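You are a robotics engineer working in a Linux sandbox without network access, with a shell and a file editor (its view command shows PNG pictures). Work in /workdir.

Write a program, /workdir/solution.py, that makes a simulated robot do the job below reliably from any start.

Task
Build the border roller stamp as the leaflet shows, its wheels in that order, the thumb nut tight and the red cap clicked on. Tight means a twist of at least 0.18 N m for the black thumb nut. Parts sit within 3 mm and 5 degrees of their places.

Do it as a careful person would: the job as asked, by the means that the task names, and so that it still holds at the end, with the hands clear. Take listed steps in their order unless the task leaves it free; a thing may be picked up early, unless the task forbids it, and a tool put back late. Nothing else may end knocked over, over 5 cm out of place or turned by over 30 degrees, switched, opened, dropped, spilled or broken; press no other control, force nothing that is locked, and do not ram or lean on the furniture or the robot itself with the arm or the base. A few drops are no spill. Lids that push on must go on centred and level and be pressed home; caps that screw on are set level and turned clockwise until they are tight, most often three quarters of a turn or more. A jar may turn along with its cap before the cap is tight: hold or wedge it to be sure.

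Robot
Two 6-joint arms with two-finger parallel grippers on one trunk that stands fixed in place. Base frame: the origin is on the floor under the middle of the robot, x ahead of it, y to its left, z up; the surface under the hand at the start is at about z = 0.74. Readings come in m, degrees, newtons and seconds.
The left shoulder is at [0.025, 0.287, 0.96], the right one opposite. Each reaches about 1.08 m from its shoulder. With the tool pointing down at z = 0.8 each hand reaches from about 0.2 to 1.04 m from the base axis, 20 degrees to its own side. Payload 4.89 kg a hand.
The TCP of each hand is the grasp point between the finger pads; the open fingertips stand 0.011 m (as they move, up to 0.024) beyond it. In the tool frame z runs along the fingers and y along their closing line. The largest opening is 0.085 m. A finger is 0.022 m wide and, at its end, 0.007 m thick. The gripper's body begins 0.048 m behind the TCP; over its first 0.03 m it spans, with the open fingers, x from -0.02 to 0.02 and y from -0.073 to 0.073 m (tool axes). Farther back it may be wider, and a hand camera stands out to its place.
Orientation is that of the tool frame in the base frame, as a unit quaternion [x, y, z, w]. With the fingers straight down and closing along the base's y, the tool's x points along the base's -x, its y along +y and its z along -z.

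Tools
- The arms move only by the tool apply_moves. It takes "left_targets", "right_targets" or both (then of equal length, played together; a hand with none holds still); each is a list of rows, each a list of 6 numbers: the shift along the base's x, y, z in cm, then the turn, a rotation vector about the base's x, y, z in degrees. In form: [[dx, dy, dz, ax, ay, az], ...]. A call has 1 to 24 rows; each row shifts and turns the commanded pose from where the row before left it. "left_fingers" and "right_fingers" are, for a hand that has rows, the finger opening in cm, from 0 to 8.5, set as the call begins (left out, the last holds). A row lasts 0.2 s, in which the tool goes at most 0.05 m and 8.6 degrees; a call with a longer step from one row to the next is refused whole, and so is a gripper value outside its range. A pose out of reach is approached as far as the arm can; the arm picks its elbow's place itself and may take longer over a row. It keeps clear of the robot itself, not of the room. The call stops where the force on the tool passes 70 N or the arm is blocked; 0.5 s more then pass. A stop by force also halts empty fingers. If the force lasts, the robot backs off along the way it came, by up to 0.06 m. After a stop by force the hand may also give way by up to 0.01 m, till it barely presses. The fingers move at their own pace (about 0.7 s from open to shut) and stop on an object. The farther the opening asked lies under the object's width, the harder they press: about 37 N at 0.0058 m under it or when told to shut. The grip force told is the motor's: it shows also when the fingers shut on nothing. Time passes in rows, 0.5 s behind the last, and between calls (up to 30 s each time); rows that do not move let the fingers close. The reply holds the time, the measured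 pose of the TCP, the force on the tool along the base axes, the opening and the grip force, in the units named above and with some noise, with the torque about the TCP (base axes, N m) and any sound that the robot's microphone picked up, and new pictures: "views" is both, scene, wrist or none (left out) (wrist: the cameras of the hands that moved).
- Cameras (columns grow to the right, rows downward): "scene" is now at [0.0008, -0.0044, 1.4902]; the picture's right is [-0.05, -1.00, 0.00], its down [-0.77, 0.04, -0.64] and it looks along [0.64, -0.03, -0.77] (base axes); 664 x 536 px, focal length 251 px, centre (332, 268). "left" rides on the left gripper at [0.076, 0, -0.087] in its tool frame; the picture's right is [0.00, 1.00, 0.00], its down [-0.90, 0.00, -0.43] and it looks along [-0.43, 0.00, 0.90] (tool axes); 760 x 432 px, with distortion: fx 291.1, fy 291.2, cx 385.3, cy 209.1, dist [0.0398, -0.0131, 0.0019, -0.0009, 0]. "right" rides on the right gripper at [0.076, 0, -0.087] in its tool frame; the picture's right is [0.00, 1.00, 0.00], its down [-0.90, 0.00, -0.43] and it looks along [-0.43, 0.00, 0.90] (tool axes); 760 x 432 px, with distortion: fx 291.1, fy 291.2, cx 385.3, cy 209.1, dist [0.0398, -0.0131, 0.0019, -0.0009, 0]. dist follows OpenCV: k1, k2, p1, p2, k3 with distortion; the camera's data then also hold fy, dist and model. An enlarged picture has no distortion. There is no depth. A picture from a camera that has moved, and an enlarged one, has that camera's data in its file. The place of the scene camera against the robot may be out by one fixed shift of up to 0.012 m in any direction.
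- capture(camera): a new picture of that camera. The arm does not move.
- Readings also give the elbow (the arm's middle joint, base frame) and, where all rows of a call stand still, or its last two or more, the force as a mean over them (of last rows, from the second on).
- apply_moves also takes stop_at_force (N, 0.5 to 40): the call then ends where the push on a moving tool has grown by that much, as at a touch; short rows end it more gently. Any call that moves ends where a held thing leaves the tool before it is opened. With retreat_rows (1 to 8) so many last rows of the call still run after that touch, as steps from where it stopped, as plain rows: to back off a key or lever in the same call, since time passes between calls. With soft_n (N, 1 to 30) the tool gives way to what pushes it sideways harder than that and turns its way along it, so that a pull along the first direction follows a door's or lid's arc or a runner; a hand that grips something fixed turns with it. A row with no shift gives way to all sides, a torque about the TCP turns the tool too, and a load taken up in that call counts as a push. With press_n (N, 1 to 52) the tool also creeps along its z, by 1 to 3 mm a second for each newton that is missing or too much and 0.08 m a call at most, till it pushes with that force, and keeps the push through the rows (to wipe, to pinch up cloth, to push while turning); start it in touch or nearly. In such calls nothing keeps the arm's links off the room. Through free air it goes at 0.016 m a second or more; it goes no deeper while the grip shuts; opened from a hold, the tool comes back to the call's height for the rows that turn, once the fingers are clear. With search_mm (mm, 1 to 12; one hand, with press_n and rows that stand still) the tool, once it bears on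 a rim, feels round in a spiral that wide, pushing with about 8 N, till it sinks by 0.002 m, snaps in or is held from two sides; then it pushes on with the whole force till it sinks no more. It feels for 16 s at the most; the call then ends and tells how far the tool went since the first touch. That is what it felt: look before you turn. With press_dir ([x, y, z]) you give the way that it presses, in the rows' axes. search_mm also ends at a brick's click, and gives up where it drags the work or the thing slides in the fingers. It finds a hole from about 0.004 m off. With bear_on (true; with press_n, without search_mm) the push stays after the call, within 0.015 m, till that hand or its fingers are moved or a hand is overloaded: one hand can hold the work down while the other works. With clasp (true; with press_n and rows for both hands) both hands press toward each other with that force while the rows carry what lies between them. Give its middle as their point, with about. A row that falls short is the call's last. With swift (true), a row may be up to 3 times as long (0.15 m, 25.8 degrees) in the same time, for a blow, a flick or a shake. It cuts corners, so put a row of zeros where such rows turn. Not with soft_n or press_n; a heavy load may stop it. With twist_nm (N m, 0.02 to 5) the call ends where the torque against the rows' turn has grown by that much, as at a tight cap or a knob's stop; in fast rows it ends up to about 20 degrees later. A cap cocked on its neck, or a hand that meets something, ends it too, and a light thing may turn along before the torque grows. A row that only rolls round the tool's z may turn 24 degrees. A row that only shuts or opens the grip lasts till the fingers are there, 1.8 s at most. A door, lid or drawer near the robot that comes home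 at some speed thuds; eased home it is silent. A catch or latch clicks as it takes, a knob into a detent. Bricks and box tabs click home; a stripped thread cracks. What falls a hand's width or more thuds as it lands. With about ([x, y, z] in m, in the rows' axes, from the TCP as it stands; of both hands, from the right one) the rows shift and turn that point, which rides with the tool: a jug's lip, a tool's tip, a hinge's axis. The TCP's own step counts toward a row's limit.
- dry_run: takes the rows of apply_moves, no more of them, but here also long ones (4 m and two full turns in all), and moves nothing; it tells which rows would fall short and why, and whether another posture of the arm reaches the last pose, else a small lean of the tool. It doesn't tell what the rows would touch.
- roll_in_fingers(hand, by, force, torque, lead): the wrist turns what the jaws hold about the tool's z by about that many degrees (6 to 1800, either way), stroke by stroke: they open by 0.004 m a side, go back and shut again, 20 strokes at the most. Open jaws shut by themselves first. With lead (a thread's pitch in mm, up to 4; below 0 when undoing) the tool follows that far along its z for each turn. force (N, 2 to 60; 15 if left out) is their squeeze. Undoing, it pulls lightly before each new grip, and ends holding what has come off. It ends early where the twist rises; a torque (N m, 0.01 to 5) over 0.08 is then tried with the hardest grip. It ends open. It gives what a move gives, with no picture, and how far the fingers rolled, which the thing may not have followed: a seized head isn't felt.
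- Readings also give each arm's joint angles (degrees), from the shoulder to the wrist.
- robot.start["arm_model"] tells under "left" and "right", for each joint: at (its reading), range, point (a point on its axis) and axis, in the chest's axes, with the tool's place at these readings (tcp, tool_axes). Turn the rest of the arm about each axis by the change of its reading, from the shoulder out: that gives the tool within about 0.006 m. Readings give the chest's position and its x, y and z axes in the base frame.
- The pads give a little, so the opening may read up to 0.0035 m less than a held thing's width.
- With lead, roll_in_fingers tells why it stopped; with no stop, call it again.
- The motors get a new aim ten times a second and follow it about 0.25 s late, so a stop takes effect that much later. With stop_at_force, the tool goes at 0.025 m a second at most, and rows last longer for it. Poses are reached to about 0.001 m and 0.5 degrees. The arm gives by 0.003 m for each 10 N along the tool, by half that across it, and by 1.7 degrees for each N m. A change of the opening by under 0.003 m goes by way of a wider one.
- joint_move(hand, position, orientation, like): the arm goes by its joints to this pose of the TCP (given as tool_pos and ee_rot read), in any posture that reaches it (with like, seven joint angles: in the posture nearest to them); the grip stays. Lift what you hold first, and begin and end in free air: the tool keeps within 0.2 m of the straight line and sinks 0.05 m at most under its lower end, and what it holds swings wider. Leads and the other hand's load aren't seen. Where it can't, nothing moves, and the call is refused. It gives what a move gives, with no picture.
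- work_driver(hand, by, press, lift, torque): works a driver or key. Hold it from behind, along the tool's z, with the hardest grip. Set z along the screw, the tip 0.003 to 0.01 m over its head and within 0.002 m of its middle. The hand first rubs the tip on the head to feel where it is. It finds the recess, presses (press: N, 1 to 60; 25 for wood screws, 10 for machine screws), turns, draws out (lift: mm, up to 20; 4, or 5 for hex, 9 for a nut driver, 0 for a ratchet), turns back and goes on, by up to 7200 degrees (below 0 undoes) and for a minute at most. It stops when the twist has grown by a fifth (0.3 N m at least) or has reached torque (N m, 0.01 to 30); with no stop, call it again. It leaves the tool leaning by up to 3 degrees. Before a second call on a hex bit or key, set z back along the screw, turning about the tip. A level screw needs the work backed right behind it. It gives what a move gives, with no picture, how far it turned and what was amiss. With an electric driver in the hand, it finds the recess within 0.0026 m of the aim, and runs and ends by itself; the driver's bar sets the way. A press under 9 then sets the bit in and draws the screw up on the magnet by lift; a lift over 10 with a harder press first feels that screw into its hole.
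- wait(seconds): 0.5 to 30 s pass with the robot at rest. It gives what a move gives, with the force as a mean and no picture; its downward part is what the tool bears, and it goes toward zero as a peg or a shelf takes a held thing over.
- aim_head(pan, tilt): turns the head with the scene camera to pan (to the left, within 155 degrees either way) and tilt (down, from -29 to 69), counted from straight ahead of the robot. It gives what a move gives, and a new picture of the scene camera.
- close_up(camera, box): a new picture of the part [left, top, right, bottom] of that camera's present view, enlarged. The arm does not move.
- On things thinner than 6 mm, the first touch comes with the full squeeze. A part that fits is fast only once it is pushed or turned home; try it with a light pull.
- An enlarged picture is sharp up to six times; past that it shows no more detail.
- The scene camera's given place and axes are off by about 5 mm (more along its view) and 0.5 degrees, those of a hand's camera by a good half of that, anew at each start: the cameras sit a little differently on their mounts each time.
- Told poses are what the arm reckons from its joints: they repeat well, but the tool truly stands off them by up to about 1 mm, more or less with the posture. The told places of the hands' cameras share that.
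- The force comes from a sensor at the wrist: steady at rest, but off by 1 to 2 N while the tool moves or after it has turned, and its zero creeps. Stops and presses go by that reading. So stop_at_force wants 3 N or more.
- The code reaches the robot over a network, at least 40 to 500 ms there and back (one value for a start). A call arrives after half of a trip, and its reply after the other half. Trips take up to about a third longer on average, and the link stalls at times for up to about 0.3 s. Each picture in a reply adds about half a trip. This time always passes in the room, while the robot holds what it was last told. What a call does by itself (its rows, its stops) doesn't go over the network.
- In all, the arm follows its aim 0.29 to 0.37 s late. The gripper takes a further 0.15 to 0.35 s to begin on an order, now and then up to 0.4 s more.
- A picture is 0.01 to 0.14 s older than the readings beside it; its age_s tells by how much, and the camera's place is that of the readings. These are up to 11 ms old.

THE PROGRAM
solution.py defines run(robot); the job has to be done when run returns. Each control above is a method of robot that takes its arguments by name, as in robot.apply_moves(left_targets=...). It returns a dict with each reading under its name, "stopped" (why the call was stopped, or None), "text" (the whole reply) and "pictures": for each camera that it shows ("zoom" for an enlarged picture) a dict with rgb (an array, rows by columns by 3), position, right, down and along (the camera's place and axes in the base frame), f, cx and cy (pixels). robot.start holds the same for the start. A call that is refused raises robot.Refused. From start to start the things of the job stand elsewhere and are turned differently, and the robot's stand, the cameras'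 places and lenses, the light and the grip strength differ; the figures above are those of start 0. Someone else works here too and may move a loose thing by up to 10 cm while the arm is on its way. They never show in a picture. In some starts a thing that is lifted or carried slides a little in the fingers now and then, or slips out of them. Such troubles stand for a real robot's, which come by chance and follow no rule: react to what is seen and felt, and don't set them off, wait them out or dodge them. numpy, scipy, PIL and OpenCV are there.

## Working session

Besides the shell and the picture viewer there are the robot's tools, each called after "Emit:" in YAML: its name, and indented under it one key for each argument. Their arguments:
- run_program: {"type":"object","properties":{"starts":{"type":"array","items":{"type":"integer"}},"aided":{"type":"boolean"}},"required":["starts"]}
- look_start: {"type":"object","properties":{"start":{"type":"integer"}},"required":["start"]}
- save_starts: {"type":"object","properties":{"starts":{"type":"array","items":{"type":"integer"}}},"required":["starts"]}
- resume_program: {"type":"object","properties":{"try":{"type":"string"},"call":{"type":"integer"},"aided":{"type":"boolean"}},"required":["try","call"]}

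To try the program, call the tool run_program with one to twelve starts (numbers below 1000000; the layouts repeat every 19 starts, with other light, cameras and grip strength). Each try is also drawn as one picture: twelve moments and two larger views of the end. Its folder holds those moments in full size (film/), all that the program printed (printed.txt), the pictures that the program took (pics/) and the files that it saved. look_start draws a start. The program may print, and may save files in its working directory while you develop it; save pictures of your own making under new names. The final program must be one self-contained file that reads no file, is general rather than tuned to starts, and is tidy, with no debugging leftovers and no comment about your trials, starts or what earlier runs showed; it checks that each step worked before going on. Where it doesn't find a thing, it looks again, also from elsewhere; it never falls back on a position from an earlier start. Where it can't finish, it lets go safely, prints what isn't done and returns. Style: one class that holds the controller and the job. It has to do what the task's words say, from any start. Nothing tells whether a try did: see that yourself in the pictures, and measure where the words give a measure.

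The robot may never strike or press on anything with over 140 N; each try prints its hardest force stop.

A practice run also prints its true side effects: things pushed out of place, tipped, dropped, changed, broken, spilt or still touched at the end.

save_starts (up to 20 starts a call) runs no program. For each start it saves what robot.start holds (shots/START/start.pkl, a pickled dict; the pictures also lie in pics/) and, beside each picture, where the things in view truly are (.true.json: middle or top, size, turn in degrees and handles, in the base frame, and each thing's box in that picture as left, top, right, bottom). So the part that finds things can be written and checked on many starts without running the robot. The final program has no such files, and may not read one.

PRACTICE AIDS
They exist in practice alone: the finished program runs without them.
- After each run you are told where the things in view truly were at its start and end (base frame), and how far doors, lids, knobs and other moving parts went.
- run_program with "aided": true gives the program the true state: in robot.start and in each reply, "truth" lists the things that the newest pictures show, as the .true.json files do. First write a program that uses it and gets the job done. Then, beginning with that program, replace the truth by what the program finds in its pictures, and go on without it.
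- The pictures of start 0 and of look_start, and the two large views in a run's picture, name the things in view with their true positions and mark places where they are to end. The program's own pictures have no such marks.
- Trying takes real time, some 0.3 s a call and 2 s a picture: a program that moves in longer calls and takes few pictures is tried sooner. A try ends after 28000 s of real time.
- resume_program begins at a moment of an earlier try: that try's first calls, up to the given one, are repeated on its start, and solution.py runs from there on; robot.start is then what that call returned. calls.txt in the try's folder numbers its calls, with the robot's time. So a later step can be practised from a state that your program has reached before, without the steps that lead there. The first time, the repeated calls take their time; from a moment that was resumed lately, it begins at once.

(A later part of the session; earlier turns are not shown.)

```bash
            raise RuntimeError(f"there is no place for the {thing.name}")
        tool = release_pose(*plan)
        self.travel(hand, shifted(tool, 0.025 * UP))
        if self.lower(hand, tool[2, 3], 2.5 * MM) > 8 * MM:
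            for other in self.lying(but=self.frame):
                other.pose = None
            raise RuntimeError(f"something lies where the {thing.name} was to go")
        self.let_go(hand, gap)
        thing.pose = plan[0]

    # ------------------------------------------------------------------ the frame's place

    def plan_hold(self, frame, turner):
        """The pose in which the other hand holds the handle while one turns the nut, or None."""
        holder = OTHER[turner]
        turning = frame @ pose_of(SEATS["nut"]) @ grip_pose("nut", 0, 0)
        gap = self.frame.width + 0.014
        lasting = self.obstacles()[:4] + [(thing.pose, thing.shape.solids) for thing in self.lying()
                                          if thing.kind == "cap"]
        for lean, side, x in itertools.product((30, 45, 20), (1, -1), (0.065, 0.045)):
            tool = frame @ pose_of((x, 0, 4 * MM)) @ grip_pose("frame", 90 - 90 * side, side * lean)
            if (self.crowding(holder, tool, gripper_points(tool, gap, self.frame.width), lasting) < np.inf
                    and self.route(holder, self.parked(holder), tool, [gap], turning)):
                return tool
        return None

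    def suits_work(self, frame):
        """Whether the frame would stand firmly in that pose, where both hands can work on it."""
        plate = SOLIDS["frame"][1]
        xy, normals = outline(plate, 5 * MM)
        outside = self.off_board(carry(frame, with_z(xy - 4 * MM * normals, 0.0))) > 0
        if tilt_of(frame) > 0.1 or frame[2, 3] > BOARD_Z + MM or outside.any() != outside.all():
            return False
        room = self.obstacles()[:4]
        for hand in HANDS:
            tools = [frame @ pose_of((0.02, 0, 0.09), turn(UP, yaw) @ FINGERS_DOWN) for yaw in (0, 180)]
            if not any(all(self.crowding(hand, pose, gripper_points(pose, 0.065), room) == 0
                           for pose in (tool @ pose_of((x, 0, 0)) for x in (-0.06, 0.025))) for tool in tools):
                return False
        return any(self.plan_hold(frame, hand) is not None for hand in HANDS)

    def prepare_frame(self):
        """Measures the frame, and moves it if it is tilted, overhangs or is hard to reach."""
        for _ in range(3):
            self.choose_hand(self.frame)
            self.locate(self.frame)
            if self.suits_work(self.frame.pose):
                return
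            self.pick(self.frame)
            self.set_down()
        raise RuntimeError("the frame finds no good place")

    # ------------------------------------------------------------------ fitting the parts

    def measure_frame(self, covers=()):
        """Measures the frame's axles from close by; gives the view of them."""
        frame = self.frame
        points = carry(frame.pose, frame.shape.points[frame.shape.points[:, 0] < NECK[0]])
        view = self.aimed_at(frame, self.picture(self.hand, points, 0.006), self.hand)
        view.covers += covers
        slack = (0.4, 0.4, 4, 5, 5, 2)
        pose, support = fit(frame.shape, frame.pose, [view], slack, 4 * MM)
        if support < 0.6 and self.refresh(frame, [view]):
            pose, support = fit(frame.shape, frame.pose, [view], slack)
        if support < 0.5 or tilt_of(pose) > 2:
            frame.pose = None
            raise RuntimeError("the frame has moved")
        frame.pose = levelled(pose, SEATS["bridge"])
        return view

    def plan_fit(self, part):
        """The held part's pose on the frame at which the fingers can open: as low as the hand gets."""
        hand, obstacles, now = self.hand, self.obstacles(), self.tool(self.hand)
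        lifts = [0, 1, 2, 3] + list(range(4, round(88 - part.seat[2] / MM), 4))
        options = []
        for yaw, lift in itertools.product(range(0, 360, 15 if part.shape.is_round else 180), lifts):
            place = pose_of(part.seat + lift * MM * UP, turn(UP, yaw))
            tool = self.frame.pose @ place @ self.grip
            options.append((lift + 0.1 * abs((yaw + 90) % 180 - 90) + 0.02 * spin_between(now, tool), place, tool))

        def penalty(_, tool):
            return self.crowding(hand, tool, gripper_points(tool, part.width, part.width + 0.01), obstacles)

        plan = cheapest(options, penalty)
        if plan is None or (part.kind in ("nut", "cap") and tilt_of(self.grip) < 172):
            raise RuntimeError(f"the {part.name} must be gripped anew")
        return plan[0]

    def lookout(self, tool):
        """A pose above and behind a pose at the frame, from which the camera sees the axles."""
        lift = self.frame.pose[2, 3] + 0.124 - self.swept_points(self.hand, tool, self.gap(self.hand))[:, 2].min()
        return shifted(tool, lift * UP - 0.032 * unit(tool[:3, 0] * (1, 1, 0)))

    def slide_on(self, part):
        """Lines the held part up over its axle and lowers it, feeling for the way where it catches."""
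        hand, place = self.hand, self.plan_fit(part)
        self.travel(hand, self.lookout(self.frame.pose @ place @ self.grip))
        expected = self.grip
        self.measure_grip()
        if spin_between(expected, self.grip) > 3 or np.linalg.norm((expected - self.grip)[:3, 3]) > 3 * MM:
            place = self.plan_fit(part)
            self.travel(hand, self.lookout(self.frame.pose @ place @ self.grip))
        self.measure_frame()
        goal = self.frame.pose @ place @ self.grip
        tip = SOLIDS["frame"][5 if part.seat[0] > 0.03 else 4][6] - place[2, 3]
        over = shifted(goal, (self.tool(hand)[2, 3] - goal[2, 3]) * UP)
        self.move(hand, [over, over, shifted(goal, (tip + 4 * MM) * UP)], tolerance=0.7 * MM, stride=0.02)
        enough = {"nut": 8.5 * MM, "cap": 3 * MM}.get(part.kind, 2.2 * MM)
        end = goal[2, 3] + (3 * MM if part.kind == "nut" else 0)
        for _ in range(3):
            for z, stride in ((goal[2, 3] + tip - 0.024, 1.5 * MM), (end, 5 * MM)):
                if self.tool(hand)[2, 3] > max(z, end) + MM and self.lower(hand, max(z, end), stride, 4) > MM:
                    break
            if self.tool(hand)[2, 3] < goal[2, 3] + enough:
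                return
            self.command(hand, STILL * 3, press_n=6, search_mm=3, press_dir=[0, 0, -1])
        raise RuntimeError(f"the {part.name} does not go on")

    def height_over_seat(self, part):
        """How far above its seat a part that was let go sits, or None if it is not on its axle."""
        hand, start = self.hand, self.tool(self.hand)
        self.rise(hand)
        above = self.frame.pose @ pose_of(part.seat)
        tools = [self.lookout(above @ pose_of(rotation=turn(UP, yaw) @ FINGERS_DOWN)) for yaw in range(0, 360, 90)]
        height = None
        for tool in sorted(tools, key=lambda tool: spin_between(start, tool))[:3]:
            path = self.way_to(hand, tool)
            if path is None:
                continue
            self.move(hand, path)
            view = self.measure_frame([(self.frame.pose @ pose_of(part.seat), part.shape.solids)])
            view.covers[-1] = (self.frame.pose, self.frame.shape.solids)
            best = 0.5
            for z in np.arange(0, 0.11 - part.seat[2], 4 * MM):
                guess = self.frame.pose @ pose_of(part.seat + z * UP)
                pose, support = fit(part.shape, guess, [view], (2, 2, 1, 0.3, 0.3, 3), 1.5 * MM)
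                support *= min(1.0, colour_share(part, pose, view) / 0.5)
                if support > best:
                    best, height = support + 0.05, z + (pose - guess)[2, 3]
            if height is not None and height < 2.5 * MM:
                break
        return height

    def press_down(self, part, height, force):
        """Pushes a part along its axle with the fingertips."""
        hand, gap = self.hand, 0.002 if part.kind == "cap" else 0.014
        top = part.seat + (height + part.shape.size[2] + fingertip(gap)) * UP
        tools = [self.frame.pose @ pose_of(top, turn(UP, yaw) @ FINGERS_DOWN) for yaw in (0, 180)]
        tool = min(tools, key=lambda tool: spin_between(self.tool(hand), tool))
        self.travel(hand, shifted(tool, max(0.135 - top[2], 6 * MM) * UP), gap, tolerance=MM)
        self.lower(hand, max(tool[2, 3] - height, self.frame.pose[2, 3] + 0.064), 2 * MM, 8)
        self.press(force)

    def press(self, force):
        """Bears down with a force for a moment, and eases off again."""
        self.command(self.hand, STILL * 8, press_n=force)
        self.command(self.hand, STILL * 6, press_n=1)

    # ------------------------------------------------------------------ the nut

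    def twist(self):
        """The mean torque about the vertical on the working hand."""
        replies = [self.robot.wait(seconds=0.5) for _ in range(4)]
        return np.mean([reply[f"{self.hand}_ft_torque"][2] for reply in replies])

    def stroke(self, nut, place, angle, pace, torque):
        """Turns the open hand back, grips the nut and turns it clockwise; tells if the twist stopped it."""
        hand, gap = self.hand, nut.width + 0.01
        ahead, _ = self.readings[f"{hand} joints allow a turn about the tool's z of"]
        back = max(0.0, angle + 10 - ahead)
        count = int(back / 23) + 1
        self.command(hand, [(0, 0, 0, 0, 0, back / count)] * count, gap)
        level = swing(self.tool(hand)[:3, 2], -UP) @ self.tool(hand)[:3, :3]
        self.move(hand, [pose_of(place, level)], tolerance=MM)
        self.command(hand, STILL * 2, 0.0)
        if not self.grips(nut):
            raise RuntimeError("the nut is not between the fingers")
        row = (0, 0, -100 * THREAD_PITCH * pace / 360, 0, 0, -pace)
        return self.command(hand, [(0, 0, -0.12, 0, 0, 0)] + [row] * int(angle / pace), twist_nm=torque)

    def run_nut_down(self, nut):
        """Screws the nut down in long strokes, then tightens it slowly and checks the twist."""
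        hand, gap = self.hand, nut.width + 0.01
        place = carry(self.frame.pose, nut.seat + (5.5 * MM + fingertip(nut.width)) * UP)
        for _ in range(12):
            snug = self.stroke(nut, place, 320, 20, 0.7 * TIGHT_NM)
            self.let_go(hand, gap)
            if snug:
                self.stroke(nut, place, 66, 3, 1.7 * TIGHT_NM)
                loaded = self.twist()
                self.let_go(hand, gap)
                if loaded - self.twist() > 1.3 * TIGHT_NM:
                    self.tight = True
                    return
        raise RuntimeError("the nut does not get tight")

    def tighten(self, nut):
        """Turns the nut with one hand while the other holds the handle."""
        plans = [(hand, self.plan_hold(self.frame.pose, hand)) for hand in (self.hand, OTHER[self.hand])]
        turner, hold = next((plan for plan in plans if plan[1] is not None), plans[0])
        if hold is None:
            raise RuntimeError("the handle cannot be held")
        holder, gap = OTHER[turner], self.frame.width + 0.014
        self.change_to(turner)
        if self.height_over_seat(nut) is None:
            nut.on_frame = False
            raise RuntimeError("the nut has come off its stud")
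        stud = carry(self.frame.pose, nut.seat + (5.5 * MM + fingertip(nut.width)) * UP)
        self.move(turner, [pose_of(stud + 0.026 * UP, self.tool(turner)[:3, :3])], nut.width + 0.012, MM)
        if self.lower(turner, stud[2]) > 3 * MM:
            raise RuntimeError("the fingers do not get round the nut")
        try:
            self.travel(holder, shifted(hold, 0.03 * UP), gap, tolerance=1.5 * MM)
            self.lower(holder, hold[2, 3])
            self.command(turner, STILL * 2, 0.0)
            self.command(holder, STILL * 2, 0.0)
            if not self.grips(self.frame, holder):
                raise RuntimeError("the fingers missed the handle")
            self.let_go(turner, nut.width + 0.01)
            self.run_nut_down(nut)
        finally:
            self.let_go(turner, nut.width + 0.012)
            self.let_go(holder, gap)
            self.park(holder)

    # ------------------------------------------------------------------ the steps

    def install(self, part):
        """Puts one part in its place on the frame, and checks that it sits there."""
        if not part.on_frame:
            self.snapped = False
            self.pick(part)
            self.slide_on(part)
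            if part.kind == "cap":
                self.press(18)
            self.let_go(self.hand, part.width + 0.01)
            part.on_frame = True
        if part.kind == "nut" and not self.tight:
            self.tighten(part)
        height = self.height_over_seat(part)
        if height is None:
            part.on_frame = False
            raise RuntimeError(f"the {part.name} is not on its axle")
        if height > 2.5 * MM or (part.kind == "cap" and not self.snapped):
            self.press_down(part, height, 28 if part.kind == "cap" else 8)
            raise RuntimeError(f"the {part.name} is not home")
        self.mounted.append(self.loose.pop(0))
        self.frame.shape = shape_of("frame", self.mounted)

    def recover(self, thing):
        """Gets back to empty hands, with a thing and everything tall known to be in sight."""
        self.rise(self.hand)
        frame_lost = self.frame.pose is None and self.held is not self.frame
        needed = [other for other in [self.frame] + self.loose if not other.on_frame
                  and (other is thing or other.shape.size[2] > 0.03)]
        if self.held:
            if any(other.pose is None and other is not self.held for other in needed):
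                self.survey()
            self.set_down()
        for other in needed:
            if other.pose is None:
                self.seek(other)
        if thing is not self.frame and (frame_lost or not self.suits_work(self.frame.pose)):
            self.prepare_frame()

    def keep_trying(self, step, thing):
        for tries_left in range(7, -1, -1):
            try:
                if tries_left < 7 or thing.pose is None:
                    self.recover(thing)
                return step()
            except (RuntimeError, self.robot.Refused) as trouble:
                if not tries_left:
                    raise
                print(f"Trying again: {trouble}.")

    def build(self):
        for hand in HANDS:
            self.park(hand)
        self.read_leaflet()
        self.survey()
        for hand in HANDS:
            self.calibrate(hand)
        self.align_head()
        self.keep_trying(self.prepare_frame, self.frame)
        for part in list(self.loose):
            self.keep_trying(functools.partial(self.install, part), part)

    def withdraw(self):
        """Sets down what is still held, and takes both hands away from the table."""
        steps = [lambda: self.rise(self.hand), lambda: self.held and self.set_down()]
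        for step in steps + [functools.partial(self.park, hand) for hand in (OTHER[self.hand], self.hand)]:
            try:
                step()
            except (RuntimeError, self.robot.Refused) as trouble:
                print(f"While withdrawing: {trouble}.")

    def run(self):
        try:
            self.build()
            print("The stamp is built: the thumb nut is tight and the cap has clicked on.")
        except (RuntimeError, self.robot.Refused) as trouble:
            missing = ", ".join(part.name for part in self.loose) or "everything"
            print(f"Stopped, as {trouble}. Not fitted: {missing}.")
        self.withdraw()


def run(robot):
    StampBuilder(robot).run()
E
python3 - <<'E'
s=open('/workdir/src/a_head.py').read()
s=s.replace("from scipy.spatial.transform","from scipy.spatial.distance import cdist\nfrom scipy.spatial.transform")
s+='''
# The tool's yaw and pitch in degrees, and where the wheel then is in the camera's frame.
CALIBRATION_VIEWS = ((0, 0, 0, -0.03, 0.24), (70, 0, 0.11, -0.02, 0.24), (70, 20, 0, -0.09, 0.24),
                     (0, 0, 0, 0, 0.38), (0, -20, 0, 0.02, 0.27), (-70, 0, -0.11, -0.02, 0.24),
                     (-110, 0, 0, -0.03, 0.24))
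'''
open('/workdir/src/a_head.py','w').write(s)
s=open('/workdir/src/e_arm.py').read()
s=s.replace('''def rows_along(''','''def between_fingers(thing, pose):
    """A thing's pose in the tool's frame once the fingers have squared and centred it."""
    _, x, z, _ = GRIPS[thing.kind]
    side = np.array([0.0, 1.0 if thing.shape.is_round else np.sign(pose[1, 1]), 0.0])
    axis = unit(pose[:3, 2] * (1, 0, 1))
    rotation = np.c_[np.cross(side, axis), side, axis]
    return pose_of(carry(pose, (x, 0, z)) * (1, 0, 1) - rotation @ (x, 0, z), rotation)


def rows_along(''')
open('/workdir/src/e_arm.py','w').write(s)
E
cat > dev/z_dev.py <<'E'


# ======================================================================== DEV APPENDIX
import time as _time, traceback as _tb, pickle as _pk
np.set_printoptions(precision=2, suppress=True, linewidth=200)
_D = SimpleNamespace(out=None, depth=0, me=None, truth={}, n=0, calls=0, fits=[])
def _log(*a):
    t = _D.me.readings.get('time_s', 0) if _D.me else 0
    print(f"{t:6.1f} #{_D.calls:<3d}", ' ' * _D.depth, *a, file=_D.out); _D.out.flush()
_NAMES = dict(frame='stamp frame', spacer='spacer', roller='ink roller', bridge='bridge', nut='nut', cap='cap')
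def _true(th, near):
    key = _NAMES.get(th.kind) or th.colour + ' stamp'
    c = [t for t in _D.truth if key in t['name']]
    return min(c, key=lambda t: np.linalg.norm(near - t['centre'])) if c else None
def _err(th, pose):
    if pose is None: return 'None'
    m = carry(pose, shape_of(th.kind).middle); t = _true(th, m)
    s = f"at {(m * 1000).round()} tilt {tilt_of(pose):.1f}"
    if th.kind == 'frame': s += f" yaw {np.degrees(np.arctan2(pose[1, 0], pose[0, 0])):.1f}"
    return s + (f" ERR {((m - t['centre']) / MM).round(1)} tt {t['tilt']}" if t else '')
def _save(tag, view, items):
    im = view.rgb[..., ::-1].copy()
    for shape, pose in items:
        if pose is not None:
            for u in project(view, carry(pose, visible_edges(shape, pose, view)[0])): cv2.circle(im, (int(round(u[0])), int(round(u[1]))), 1, (0, 255, 0), -1)
    cv2.imwrite(f"v{_D.calls:03d}_{tag.replace(' ', '_')}.jpg", im)
def _wrap(name, after=None, quiet=False):
    f = getattr(StampBuilder, name)
    def g(self, *a, **k):
        if not quiet: _log(name, *[getattr(x, 'name', x) for x in a if isinstance(x, (str, int, float)) or hasattr(x, 'name')])
        _D.depth += not quiet; _D.fits = []
        try: r = f(self, *a, **k)
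        except Exception as e:
            if not getattr(e, 'seen', 0):
                e.seen = 1; _log('!!', name, repr(e)[:300], 'fits', np.array([x[2] for x in _D.fits[-8:]]))
                if _D.fits: _save('FAIL_' + name, _D.fits[-1][3][0], [_D.fits[-1][:2]])
                if not isinstance(e, RuntimeError): _log(_tb.format_exc())
            raise
        finally: _D.depth -= not quiet
        if after: after(self, r, *a, **k)
        return r
    setattr(StampBuilder, name, g)
_fit = fit
def fit(shape, pose, views, *a, **k):
    p, q = _fit(shape, pose, views, *a, **k); _D.fits.append((shape, p, q, views)); del _D.fits[:-120]; return p, q
_cc = camera_correction
def camera_correction(a, b):
    c, m = _cc(a, b); _log('cal', len(a), c[:3, 3] / MM, rotation_between(np.eye(4), c), 'miss %.2f' % (m / MM)); return c, m
def _a_scan(s, r, view, cam, *a):
    for th in [s.frame] + s.loose: _log(' ', th.name, _err(th, th.pose))
    _save('scan', view, [(t.shape, t.pose) for t in s.lying()])
def _a_locate(s, view, th):
    _log(' =', _err(th, th.pose), 'sup %.2f' % max([x[2] for x in _D.fits if x[0] is th.shape] or [0])); _save('loc_' + th.name, view, [(th.shape, th.pose)])
def _a_refresh(s, r, th, views, *a):
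    if len(views) > 1 or not r or len(_D.fits) > 1: _log(' refresh', th.name, r, len(_D.fits), 'sup %.2f' % max(x[2] for x in _D.fits), _err(th, th.pose))
def _a_grip(s, r):
    g = inverse(s.grip); _log(' grip', carry(g, s.held.shape.middle) / MM, 'axis', np.degrees(g[:2, 2]), 'sup %.2f/%.2f' % (_D.fits[0][2], max(x[2] for x in _D.fits)), _err(s.held, s.tool(s.hand) @ g))
    _save('grip_' + s.held.name, _D.fits[0][3][0], [(s.held.shape, g)])
def _a_frame(s, view, *a):
    _log(' frame', 'sup %.2f' % _D.fits[-1][2], len(_D.fits), 'rawtilt %.2f' % tilt_of(_D.fits[-1][1]), _err(s.frame, s.frame.pose)); _save('frame', view, [_D.fits[-1][:2]])
def _a_plan(s, r, hand, th):
    if r is None: _log(' plan', hand, None); return
    g = inverse(r[0]) @ th.pose; w, x, z, d = GRIPS[th.kind]; c = carry(g, (x, 0, z))
    o = np.r_[180 - tilt_of(r[0]), 180 - tilt_of(g), c[0] / MM, (c[2] + d - fingertip(w)) / MM, 14 - (r[1] - w) / MM].round()
    if np.abs(o).max() > 0: _log(' plan', hand, 'lean,pitch,aside,shy,narrow', o)
def _a_height(s, r, part):
    f = [x for x in _D.fits if x[0] is part.shape]; t = _true(part, carry(s.frame.pose, part.seat))
    _log(' height', None if r is None else round(r / MM, 1), np.array([x[2] for x in f[:4]]), 'TRUE %.1f tilt %d' % ((t['centre'][2] - s.frame.pose[2, 3] - part.seat[2] - part.shape.middle[2]) / MM, t['tilt']) if t else '')
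    if f: _save('seat_' + part.name, f[0][3][0], [f[0][:2]])
def _state(s, *a, **k): _pk.dump({k: v for k, v in vars(s).items() if k not in ('robot', 'readings')}, open(f'state{_D.calls}.pkl', 'wb')) if _DEV_STATE else 0
for _n in 'survey seek read_leaflet calibrate set_down tighten press_down recover slide_on withdraw'.split(): _wrap(_n)
_wrap('install', _state); _wrap('prepare_frame', _state)
_wrap('align_head', lambda s, r: _log(' board', s.board[:3, 3] * 1000, 'sup %.2f' % _D.fits[-1][2], [t['centre'] for t in _D.truth if 'board' in t['name']]))
_wrap('pick', lambda s, r, th: _log(' held', s.hand, s.gap(s.hand), s.readings[s.hand + '_grip_force'], carry(inverse(s.grip), th.shape.middle) / MM))
_wrap('scan', _a_scan); _wrap('locate', _a_locate, True); _wrap('refresh', _a_refresh, True); _wrap('measure_grip', _a_grip, True)
_wrap('measure_frame', _a_frame, True); _wrap('plan_grasp', _a_plan, True); _wrap('height_over_seat', _a_height, True)
_wrap('plan_fit', lambda s, r, p: _log(' fit lift %.0f yaw %.0f' % ((r[2, 3] - p.seat[2]) / MM, np.degrees(np.arctan2(r[1, 0], r[0, 0])))), True)
_wrap('lower', lambda s, r, h, *a: _log(' lower short %.1f' % (r / MM), s.readings[h + '_ft_force']) if abs(r) > MM else 0, True)
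_wrap('twist', lambda s, r: _log(' twist %.3f' % r, [(t['name'][-5:], t['yaw'], t['centre'][2]) for t in _D.truth if 'nut' in t['name'] or 'frame' in t['name']]), True)
_wrap('stroke', lambda s, r, *a: _log(' stroke', a[2:], 'z', s.readings[s.hand + '_tool_pos'], 'F', s.readings[s.hand + '_ft_force'], 'T', s.readings[s.hand + '_ft_torque'], 'j6', s.readings[s.hand + '_joint angles'][6], s.readings[s.hand + '_grip_force']), True)
class _Proxy:
    def __init__(s, r): s.r = r; s.start = r.start; s.Refused = r.Refused
    def __getattr__(s, n):
        def call(**k):
            _D.calls += 1; r = getattr(s.r, n)(**k)
            if r.get('truth'): _D.truth = r['truth'] + [t for t in _D.truth if all(t['name'] != u['name'] or 'spacer' in u['name'] and np.linalg.norm(np.subtract(t['centre'], u['centre'])) > .006 for u in r['truth'])]
            if r.get('stopped') or r.get('heard') or 'search_mm' in k: _log('   >', 'SEARCH' * ('search_mm' in k), (r.get('stopped') or '')[:110], r.get('heard') or '')
            return r
        return call
_DEV_STATE = False
def run(robot):
    _D.out = open('dev.txt', 'w'); _D.truth = robot.start.get('truth') or []; t0 = _time.process_time()
    _D.me = StampBuilder(_Proxy(robot))
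    try: _D.me.run()
    except Exception: _log(_tb.format_exc()); print(_tb.format_exc()[-600:])
    _log('cpu', round(_time.process_time() - t0))
E
cat > mk.sh <<'E'
#!/bin/sh
# mk.sh [dev [extra files]]
cd /workdir; cat src/[a-y]*.py > solution.py
if [ "$1" = dev ]; then shift; cat dev/z_dev.py "$@" >> solution.py; fi
python3 -c "import ast;ast.parse(open('solution.py').read())" && wc -l solution.py
E
chmod +x mk.sh; ./mk.sh dev; cd dev; cat > t_plan.py <<'E'
from lib import *
class R: Refused=KeyError
for s in map(int,sys.argv[1:]):
    R.start=pickle.load(open(f'/workdir/shots/{s}/start.pkl','rb')); T,L=pickle.load(open(f'scene{s}.pkl','rb'))
    b=StampBuilder(R); 
    def put(h,p): b.readings[h+'_tool_pos']=p[:3,3]; b.readings[h+'_ee_rot']=Rotation.from_matrix(p[:3,:3]).as_quat()
    for h in HANDS: assert b.way_to(h,b.parked(h)); put(h,b.parked(h))
    b.board=true_pose([t for t in T if 'board' in t['name']][0]); b.leaflet=find_leaflet(view_of(L[7]),b.board)
    for t in T:
        k=kind(t['name'])
        if k=='frame': b.frame.pose=true_pose(t)
        elif k in GRIPS: th=b.new_thing(k,colour(t['name'])); b.note_pose(th,true_pose(t)); b.loose.append(th)
    t0=time.time(); f=b.frame.pose; print(s,f[:3,3],'yaw %.0f'%np.degrees(np.arctan2(f[1,0],f[0,0])),b.suits_work(f),[b.plan_hold(f,h) is not None for h in HANDS],'%.1f'%(time.time()-t0),[bool(b.free_posture(h,b.parked(h))) for h in HANDS]); o=[]
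    for th in b.lying():
        t0=time.time(); P=[b.plan_grasp(h,th) for h in HANDS]
        o.append(th.kind[:3]+':'+'/'.join('-' if p is None else '%.0f'%(180-tilt_of(p[0])) for p in P)+(' (%.0fs)'%(time.time()-t0) if time.time()-t0>2 else ''))
    print('   ',*o)
E
export OMP_NUM_THREADS=1 OPENBLAS_NUM_THREADS=1; time timeout 500 python3 t_plan.py 0 1
```

```text
1650 solution.pyTraceback (most recent call last):
  File "/workdir/dev/t_plan.py", line 7, in <module>
    for h in HANDS: assert b.way_to(h,b.parked(h)); put(h,b.parked(h))
                           ~~~~~~~~^^^^^^^^^^^^^^^
  File "/workdir/src/f_job.py", line 145, in way_to
    return self.route(hand, self.tool(hand), goal, gaps, self.tool(OTHER[hand]))
           ~~~~~~~~~~^^^^^^^^^^^^^^^^^^^^^^^^^^^^^^^^^^^^^^^^^^^^^^^^^^^^^^^^^^^
  File "/workdir/src/f_job.py", line 140, in route
    return path[:1] * (1 + lifts[0].any()) + path[1:] + [path[-1], goal] * lifts[-1].any()
                                                        ~~~~~~~~~~~~~~~~~^~~~~~~~~~~~~~~~~
TypeError: can't multiply sequence by non-int of type 'numpy.bool'

real	0m0.806s
user	0m0.492s
sys	0m0.153s
```

```bash
cd /workdir; ls; wc -l src/*.py dev/z_dev.py; cat mk.sh; cat src/a_head.py src/b_geom.py
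```

```text
dev
mk.sh
pics
runs
shots
show_truth.py
solution.py
src
start0
   90 src/a_head.py
  213 src/b_geom.py
  114 src/c_vision.py
  212 src/d_find.py
  102 src/e_arm.py
  823 src/f_job.py
   96 dev/z_dev.py
 1650 total
#!/bin/sh
# mk.sh [dev [extra files]]
cd /workdir; cat src/[a-y]*.py > solution.py
if [ "$1" = dev ]; then shift; cat dev/z_dev.py "$@" >> solution.py; fi
python3 -c "import ast;ast.parse(open('solution.py').read())" && wc -l solution.py
"""Builds the border roller stamp with a two-armed robot.

The head camera reads the leaflet and finds the parts roughly. The hand cameras, calibrated on the
spot, measure each part and the frame by fitting their shapes to the edges in enlarged pictures.
Lengths are in metres unless a name says otherwise, and poses are 4 x 4 matrices.
"""
import functools
import itertools
from types import SimpleNamespace

import cv2
import numpy as np
from scipy.optimize import least_squares
from scipy.spatial.distance import cdist
from scipy.spatial.transform import Rotation

MM = 0.001
UP = np.array([0.0, 0.0, 1.0])
FINGERS_DOWN = np.diag([-1.0, 1.0, -1.0])
STILL = [np.zeros(6)]
HANDS = ("left", "right")
SIDE = {"left": 1, "right": -1}
OTHER = {"left": "right", "right": "left"}

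TABLE_Z = 0.74
BOARD_Z = TABLE_Z + 9 * MM

# A solid is an upright prism over a rounded rectangle, in mm in its thing's own frame:
# middle x, y; half length, half width; corner radius; bottom, top; radius of its rims.
SOLIDS = {kind: np.array(rows) * MM for kind, rows in {
    "wheel": [(0, 0, 23.9, 23.9, 23.9, 0, 10, 0.3)],
    "spacer": [(0, 0, 11, 11, 11, 0, 8, 0.6)],
    "roller": [(0, 0, 14.1, 14.1, 14.1, 0, 82, 0.3)],
    "bridge": [(0, 0, 35.8, 13.9, 0.5, 0, 5, 0.2)],
    "nut": [(0, 0, 12.9, 12.9, 12.9, 4, 14, 0.7), (0, 0, 7, 7, 7, 0, 4, 0.3)],
    "cap": [(0, 0, 7, 7, 7, 0, 11, 0.9)],
    "frame": [(132, 0, 53, 12.8, 6, 1, 20.5, 4.7), (26, 0, 47.7, 19.8, 9, 0, 5, 0.5),
              (0, 0, 5, 5, 5, 5, 88.4, 1), (40, 0, 5, 5, 5, 5, 88.4, 1),
              (0, 0, 3, 3, 3, 88.4, 106.2, 1.2), (40, 0, 2.8, 2.8, 2.8, 88.4, 100.2, 0.8)],
    "board": [(0, 0, 160, 340, 1, 0, 9, 0.8),
              (70, -195, 25, 4, 1, 9, 17, 0.5), (70, -235, 25, 4, 1, 9, 17, 0.5)],
    "leaflet": [(0, 0, 210, 150, 0.5, -3, 0, 0.2)],
    "round the leaflet": [(0, 0, 222, 160, 1, -150, 8, 0)],
    "round a hand": [(0, 0, 75, 75, 75, -300, 25, 0), (0, 0, 115, 115, 115, -135, -65, 0)],
    "table": [(0, 0, 400, 650, 1, -40, 0, 0)],
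    "walls": [(490, 0, 100, 900, 1, -700, 900, 0), (0, 750, 900, 100, 1, -700, 900, 0),
              (0, -750, 400, 100, 1, -700, 900, 0)],
}.items()}

# A ring is a circle that shows on a face, in mm: middle x, y, z; radius; the side it faces.
RINGS = {kind: np.array(rows) * MM for kind, rows in {
    "wheel": [(0, 0, 10, 12.8, 1), (0, 0, 10, 6.3, 1), (0, 0, 9, 5.3, 1),
              (0, 0, 0, 12.8, -1), (0, 0, 0, 6.3, -1), (0, 0, 1, 5.3, -1)],
    "spacer": [(0, 0, 8, 6.2, 1), (0, 0, 7, 5.3, 1), (0, 0, 0, 6.2, -1), (0, 0, 1, 5.3, -1)],
    "roller": [(0, 0, 82, 6.2, 1), (0, 0, 81, 5.3, 1), (0, 0, 0, 6.2, -1), (0, 0, 1, 5.3, -1)],
    "bridge": [(-20, 0, 5, 3.5, 1), (20, 0, 5, 3.5, 1), (-20, 0, 0, 3.5, -1), (20, 0, 0, 3.5, -1)],
    "nut": [(0, 0, 14, 4.1, 1), (0, 0, 13, 3.3, 1), (0, 0, 0, 4.1, -1)],
    "cap": [(0, 0, 0, 3.8, -1)],
}.items()}

NECK = (64 * MM, 84 * MM)  # where the frame's plate tapers, which its solids leave out

# How far, in degrees, a thing's z may lean from the vertical where it has come to rest.
TILTS = {"wheel": (0, 18, 90), "spacer": (0, 25, 47, 90), "roller": (0, 90), "bridge": (0,),
         "nut": (0, 35, 60, 90, 140, 180), "cap": (0, 45, 90, 135, 180), "frame": (0,)}

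# Hue and its tolerance in degrees, and the least saturation.
HUES = {"green": (105, 35, 0.35), "pink": (328, 26, 0.28), "yellow": (51, 15, 0.5),
        "purple": (270, 28, 0.35), "orange": (22, 13, 0.6), "red": (0, 12, 0.5)}
WHEEL_COLOURS = [colour for colour in HUES if colour != "red"]

# Where the fingers take a thing, in mm: its width; the x and z of the place; the tips' reach past it.
GRIPS = {kind: np.array(row) * MM for kind, row in {
    "wheel": (49, 0, 5, 3.2), "spacer": (22, 0, 4, 2.4), "roller": (28, 0, 68, 11),
    "bridge": (28, 0, 2.5, 3), "nut": (26, 0, 9, 6), "cap": (14, 0, 5.5, 3), "frame": (26, 100, 11, 8),
}.items()}

# Where the parts' feet sit on the frame.
SEATS = {kind: np.array(seat) * MM for kind, seat in {
    "wheel": (0, 0, 5), "spacer": (0, 0, 15), "roller": (40, 0, 5),
    "bridge": (20, 0, 88.4), "nut": (0, 0, 93.4), "cap": (40, 0, 93.4),
}.items()}
WHEEL_PITCH = 18 * MM
THREAD_PITCH = 1 * MM
TIGHT_NM = 0.18

# The tool's yaw and pitch in degrees, and where the wheel then is in the camera's frame.
CALIBRATION_VIEWS = ((0, 0, 0, -0.03, 0.24), (70, 0, 0.11, -0.02, 0.24), (70, 20, 0, -0.09, 0.24),
                     (0, 0, 0, 0, 0.38), (0, -20, 0, 0.02, 0.27), (-70, 0, -0.11, -0.02, 0.24),
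                     (-110, 0, 0, -0.03, 0.24))


# ---------------------------------------------------------------------------------- geometry

def pose_of(position=(0, 0, 0), rotation=np.eye(3)):
    pose = np.eye(4)
    pose[:3, :3], pose[:3, 3] = rotation, position
    return pose


def inverse(pose):
    return pose_of(-pose[:3, :3].T @ pose[:3, 3], pose[:3, :3].T)


def carry(pose, points):
    """Points given in the frame of a pose, expressed in the frame that the pose is given in."""
    return np.asarray(points) @ pose[:3, :3].T + pose[:3, 3]


def shifted(pose, shift):
    return pose_of(pose[:3, 3] + shift, pose[:3, :3])


def unit(vectors):
    return vectors / np.maximum(np.linalg.norm(vectors, axis=-1, keepdims=True), 1e-12)


def turn(axis, degrees):
    return Rotation.from_rotvec(unit(np.asarray(axis, float)) * degrees, degrees=True).as_matrix()


def angle_between(a, b):
    return np.degrees(np.arctan2(np.linalg.norm(np.cross(a, b)), np.dot(a, b)))


def swing(a, b):
    """The shortest rotation that takes direction a to direction b."""
    axis = np.cross(a, b)
    if np.linalg.norm(axis) < 1e-9:
        axis = np.cross(a, np.eye(3)[np.argmin(np.abs(a))])
    return turn(axis, angle_between(a, b))


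def turned_about(pose, point, rotation):
    return pose_of(point + rotation @ (pose[:3, 3] - point), rotation @ pose[:3, :3])


def nudge(twist):
    """The pose for a rotation vector in radians followed by a shift."""
    return pose_of(twist[3:], Rotation.from_rotvec(twist[:3]).as_matrix())


def rotation_between(a, b):
    """The rotation vector, in degrees, that turns pose a as pose b is turned."""
    return Rotation.from_matrix(b[:3, :3] @ a[:3, :3].T).as_rotvec(degrees=True)


def spin_between(a, b):
    return np.linalg.norm(rotation_between(a, b))


def tilt_of(pose):
    return angle_between(pose[:3, 2], UP)


def levelled(pose, pivot):
    """The pose set upright about a point that is given in its own frame."""
    return turned_about(pose, carry(pose, pivot), swing(pose[:3, 2], UP))


def middle_of(thing):
    return carry(thing.pose, thing.shape.middle)


def outline_distance(solid, xy):
    """Signed distance from points to the outline of a solid, seen along its z."""
    over = np.abs(xy - solid[:2]) - (solid[2:4] - solid[4])
    return np.linalg.norm(np.maximum(over, 0), axis=-1) + np.minimum(over.max(-1), 0) - solid[4]


def outline(solid, spacing):
    """Points round the outline of a solid, and the outward normals there."""
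    xy, normals = rounded_rectangle(*solid[2:5], spacing)
    return solid[:2] + xy, normals


@functools.lru_cache(maxsize=None)
def rounded_rectangle(half_length, half_width, radius, spacing):
    core = np.array([half_length, half_width]) - radius
    count = int(np.clip(np.pi / 2 * radius / spacing, 1 if core.any() else 4, 16))
    points, normals = [], []
    corners = np.array([(1, 1), (-1, 1), (-1, -1), (1, -1), (1, 1)]) * core
    for k in range(4):
        straight = int(np.linalg.norm(corners[k + 1] - corners[k]) / spacing)
        share = np.r_[np.zeros(count), (np.arange(straight) + 0.5) / max(straight, 1)]
        angles = (k + np.r_[(np.arange(count) + 0.5) / count, np.ones(straight)]) * np.pi / 2
        normals.append(np.c_[np.cos(angles), np.sin(angles)])
        points.append(corners[k] + share[:, None] * (corners[k + 1] - corners[k]))
    normals = np.vstack(normals)
    return np.vstack(points) + radius * normals, normals


def with_z(xy, z):
    points = np.empty((len(xy), 3))
    points[:, :2], points[:, 2] = xy, z
    return points


def surface(solid, spacing):
    """Points all over a solid."""
    xy = outline(solid, spacing)[0]
    heights = np.linspace(solid[5], solid[6], int((solid[6] - solid[5]) / spacing) + 2)
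    shares = np.arange(0, 1, spacing / min(solid[2:4]))
    return np.vstack([with_z(xy, z) for z in heights] + [
        with_z(solid[:2] + share * (xy - solid[:2]), z) for share in shares for z in solid[5:7]])


def shape_of(kind, mounted=()):
    """A thing's solids, rings and surface points, with those of the parts that are mounted on it."""
    solids, rings = SOLIDS[kind], RINGS.get(kind, np.zeros((0, 5)))
    for part in mounted:
        x, _, z = part.seat
        solids = np.vstack([solids, part.shape.solids + (x, 0, 0, 0, 0, z, z, 0)])
        rings = np.vstack([rings, part.shape.rings + (x, 0, z, 0, 0)])
    low = np.c_[solids[:, :2] - solids[:, 2:4], solids[:, 5]].min(0)
    high = np.c_[solids[:, :2] + solids[:, 2:4], solids[:, 6]].max(0)
    spacing = np.clip(max(high - low) / 30, 0.8 * MM, 2.5 * MM)
    return SimpleNamespace(kind=kind, solids=solids, rings=rings, spacing=spacing,
                           points=np.vstack([surface(solid, 3 * spacing) for solid in solids]),
                           size=high - low, middle=(low + high) / 2, is_round=high[0] == high[1])


def clearance(points, obstacles):
    """How far, sideways, the points keep from all posed solids that they don't pass over."""
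    least = np.inf
    for pose, solids in obstacles:
        local = carry(inverse(pose), points)
        for solid in solids:
            beside = local[(local[:, 2] > solid[5] - MM) & (local[:, 2] < solid[6] + MM), :2]
            least = min(least, outline_distance(solid, beside).min(initial=np.inf))
    return least


def hidden(points, eye, solids, margin=-0.2 * MM):
    """Which points lie behind one of the solids, as seen from the eye."""
    rays = eye - points
    climb = np.where(np.abs(rays[:, 2]) < 1e-9, 1e-9, rays[:, 2])
    run = np.maximum((rays[:, :2] ** 2).sum(1), 1e-12)
    behind = np.zeros(len(points), bool)
    for solid in solids:
        grown = margin - 0.35 * solid[7]
        ends = (np.array([[solid[5] - grown], [solid[6] + grown]]) - points[:, 2]) / climb
        enter, leave = np.clip(np.sort(ends, 0), 0, 1)
        nearest = np.clip(((solid[:2] - points[:, :2]) * rays[:, :2]).sum(1) / run, enter, leave)
        passed = points[:, :2] + np.array([enter, nearest, leave])[..., None] * rays[:, :2]
        behind |= (leave > enter) & (outline_distance(solid, passed).min(0) < grown)
    return behind


def solid_edges(solid, eye, spacing):
    """Yields the points, tangents and weight of each edge of a solid that faces the eye."""
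    xy, normals = outline(solid, spacing)
    bevel = solid[7]
    sideways = with_z(normals, 0.0)
    tangents = with_z(normals[:, ::-1] * (-1, 1), 0.0)
    for z, sign in ((solid[5], -1), (solid[6], 1)):
        core = with_z(xy - bevel * normals, z - sign * bevel)
        view = unit(eye - core)
        side, face = (view * sideways).sum(1, keepdims=True), sign * view[:, 2:]
        rim = ((side > 0) != (face > 0))[:, 0]
        bulge = unit(np.abs(face) * sideways + np.abs(side) * sign * UP)
        yield (core + bevel * bulge)[rim], tangents[rim], 1.0
        if bevel < 1.2 * MM:
            crease = ((side > 0) & (face > 0))[:, 0]
            yield (core + bevel * unit(sideways + sign * UP))[crease], tangents[crease], 0.3
    facing = ((eye[:2] - xy) * normals).sum(1)
    heights = np.arange(solid[5] + bevel + spacing / 2, solid[6] - bevel, spacing)
    for k in np.flatnonzero((facing > 0) != np.roll(facing > 0, 1)):
        share = facing[k] / (facing[k] - facing[k - 1])
        normal = unit(normals[k] + share * (normals[k - 1] - normals[k]))
        flank = xy[k] + solid[4] * (normal - normals[k])
        yield with_z(np.tile(flank, (len(heights), 1)), heights), np.tile(UP, (len(heights), 1)), 1.0


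def covered(view, points):
    """Which points a view cannot show."""
    blocked = ~in_picture(view, points)
    for pose, solids in view.covers:
        local = inverse(pose)
        blocked |= hidden(carry(local, points), carry(local, view.pose[:3, 3]), solids, 0.8 * MM)
    return blocked


def visible_edges(shape, pose, view, whole=False):
    """Edge points of a shape that show in a view: points and tangents in its frame, and weights.

    With whole, only those that the shape itself hides are left out.
    """
    eye = carry(inverse(pose), view.pose[:3, 3])
    edges = [edge for solid in shape.solids for edge in solid_edges(solid, eye, shape.spacing)]
    for x, y, z, radius, side in shape.rings:
        if unit(eye - (x, y, z))[2] * np.sign(side) > 0.3:
            xy, normals = outline(np.array([x, y, radius, radius, radius]), min(shape.spacing, MM))
            edges.append((with_z(xy, z), with_z(normals[:, ::-1] * (-1, 1), 0.0), 0.7))
    points, tangents = (np.vstack([edge[k] for edge in edges]) for k in (0, 1))
    weights = np.concatenate([np.full(len(edge[0]), edge[2]) for edge in edges])
    lifted = points + np.where(weights[:, None] == 0.7, 3 * MM * unit(eye - points), 0)
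    keep = ~hidden(lifted, eye, shape.solids)
    if shape.kind == "frame":
        keep &= (points[:, 0] < NECK[0]) | (points[:, 0] > NECK[1])
    if not whole:
        keep &= ~covered(view, carry(pose, points))
    return points[keep], tangents[keep], weights[keep]
```

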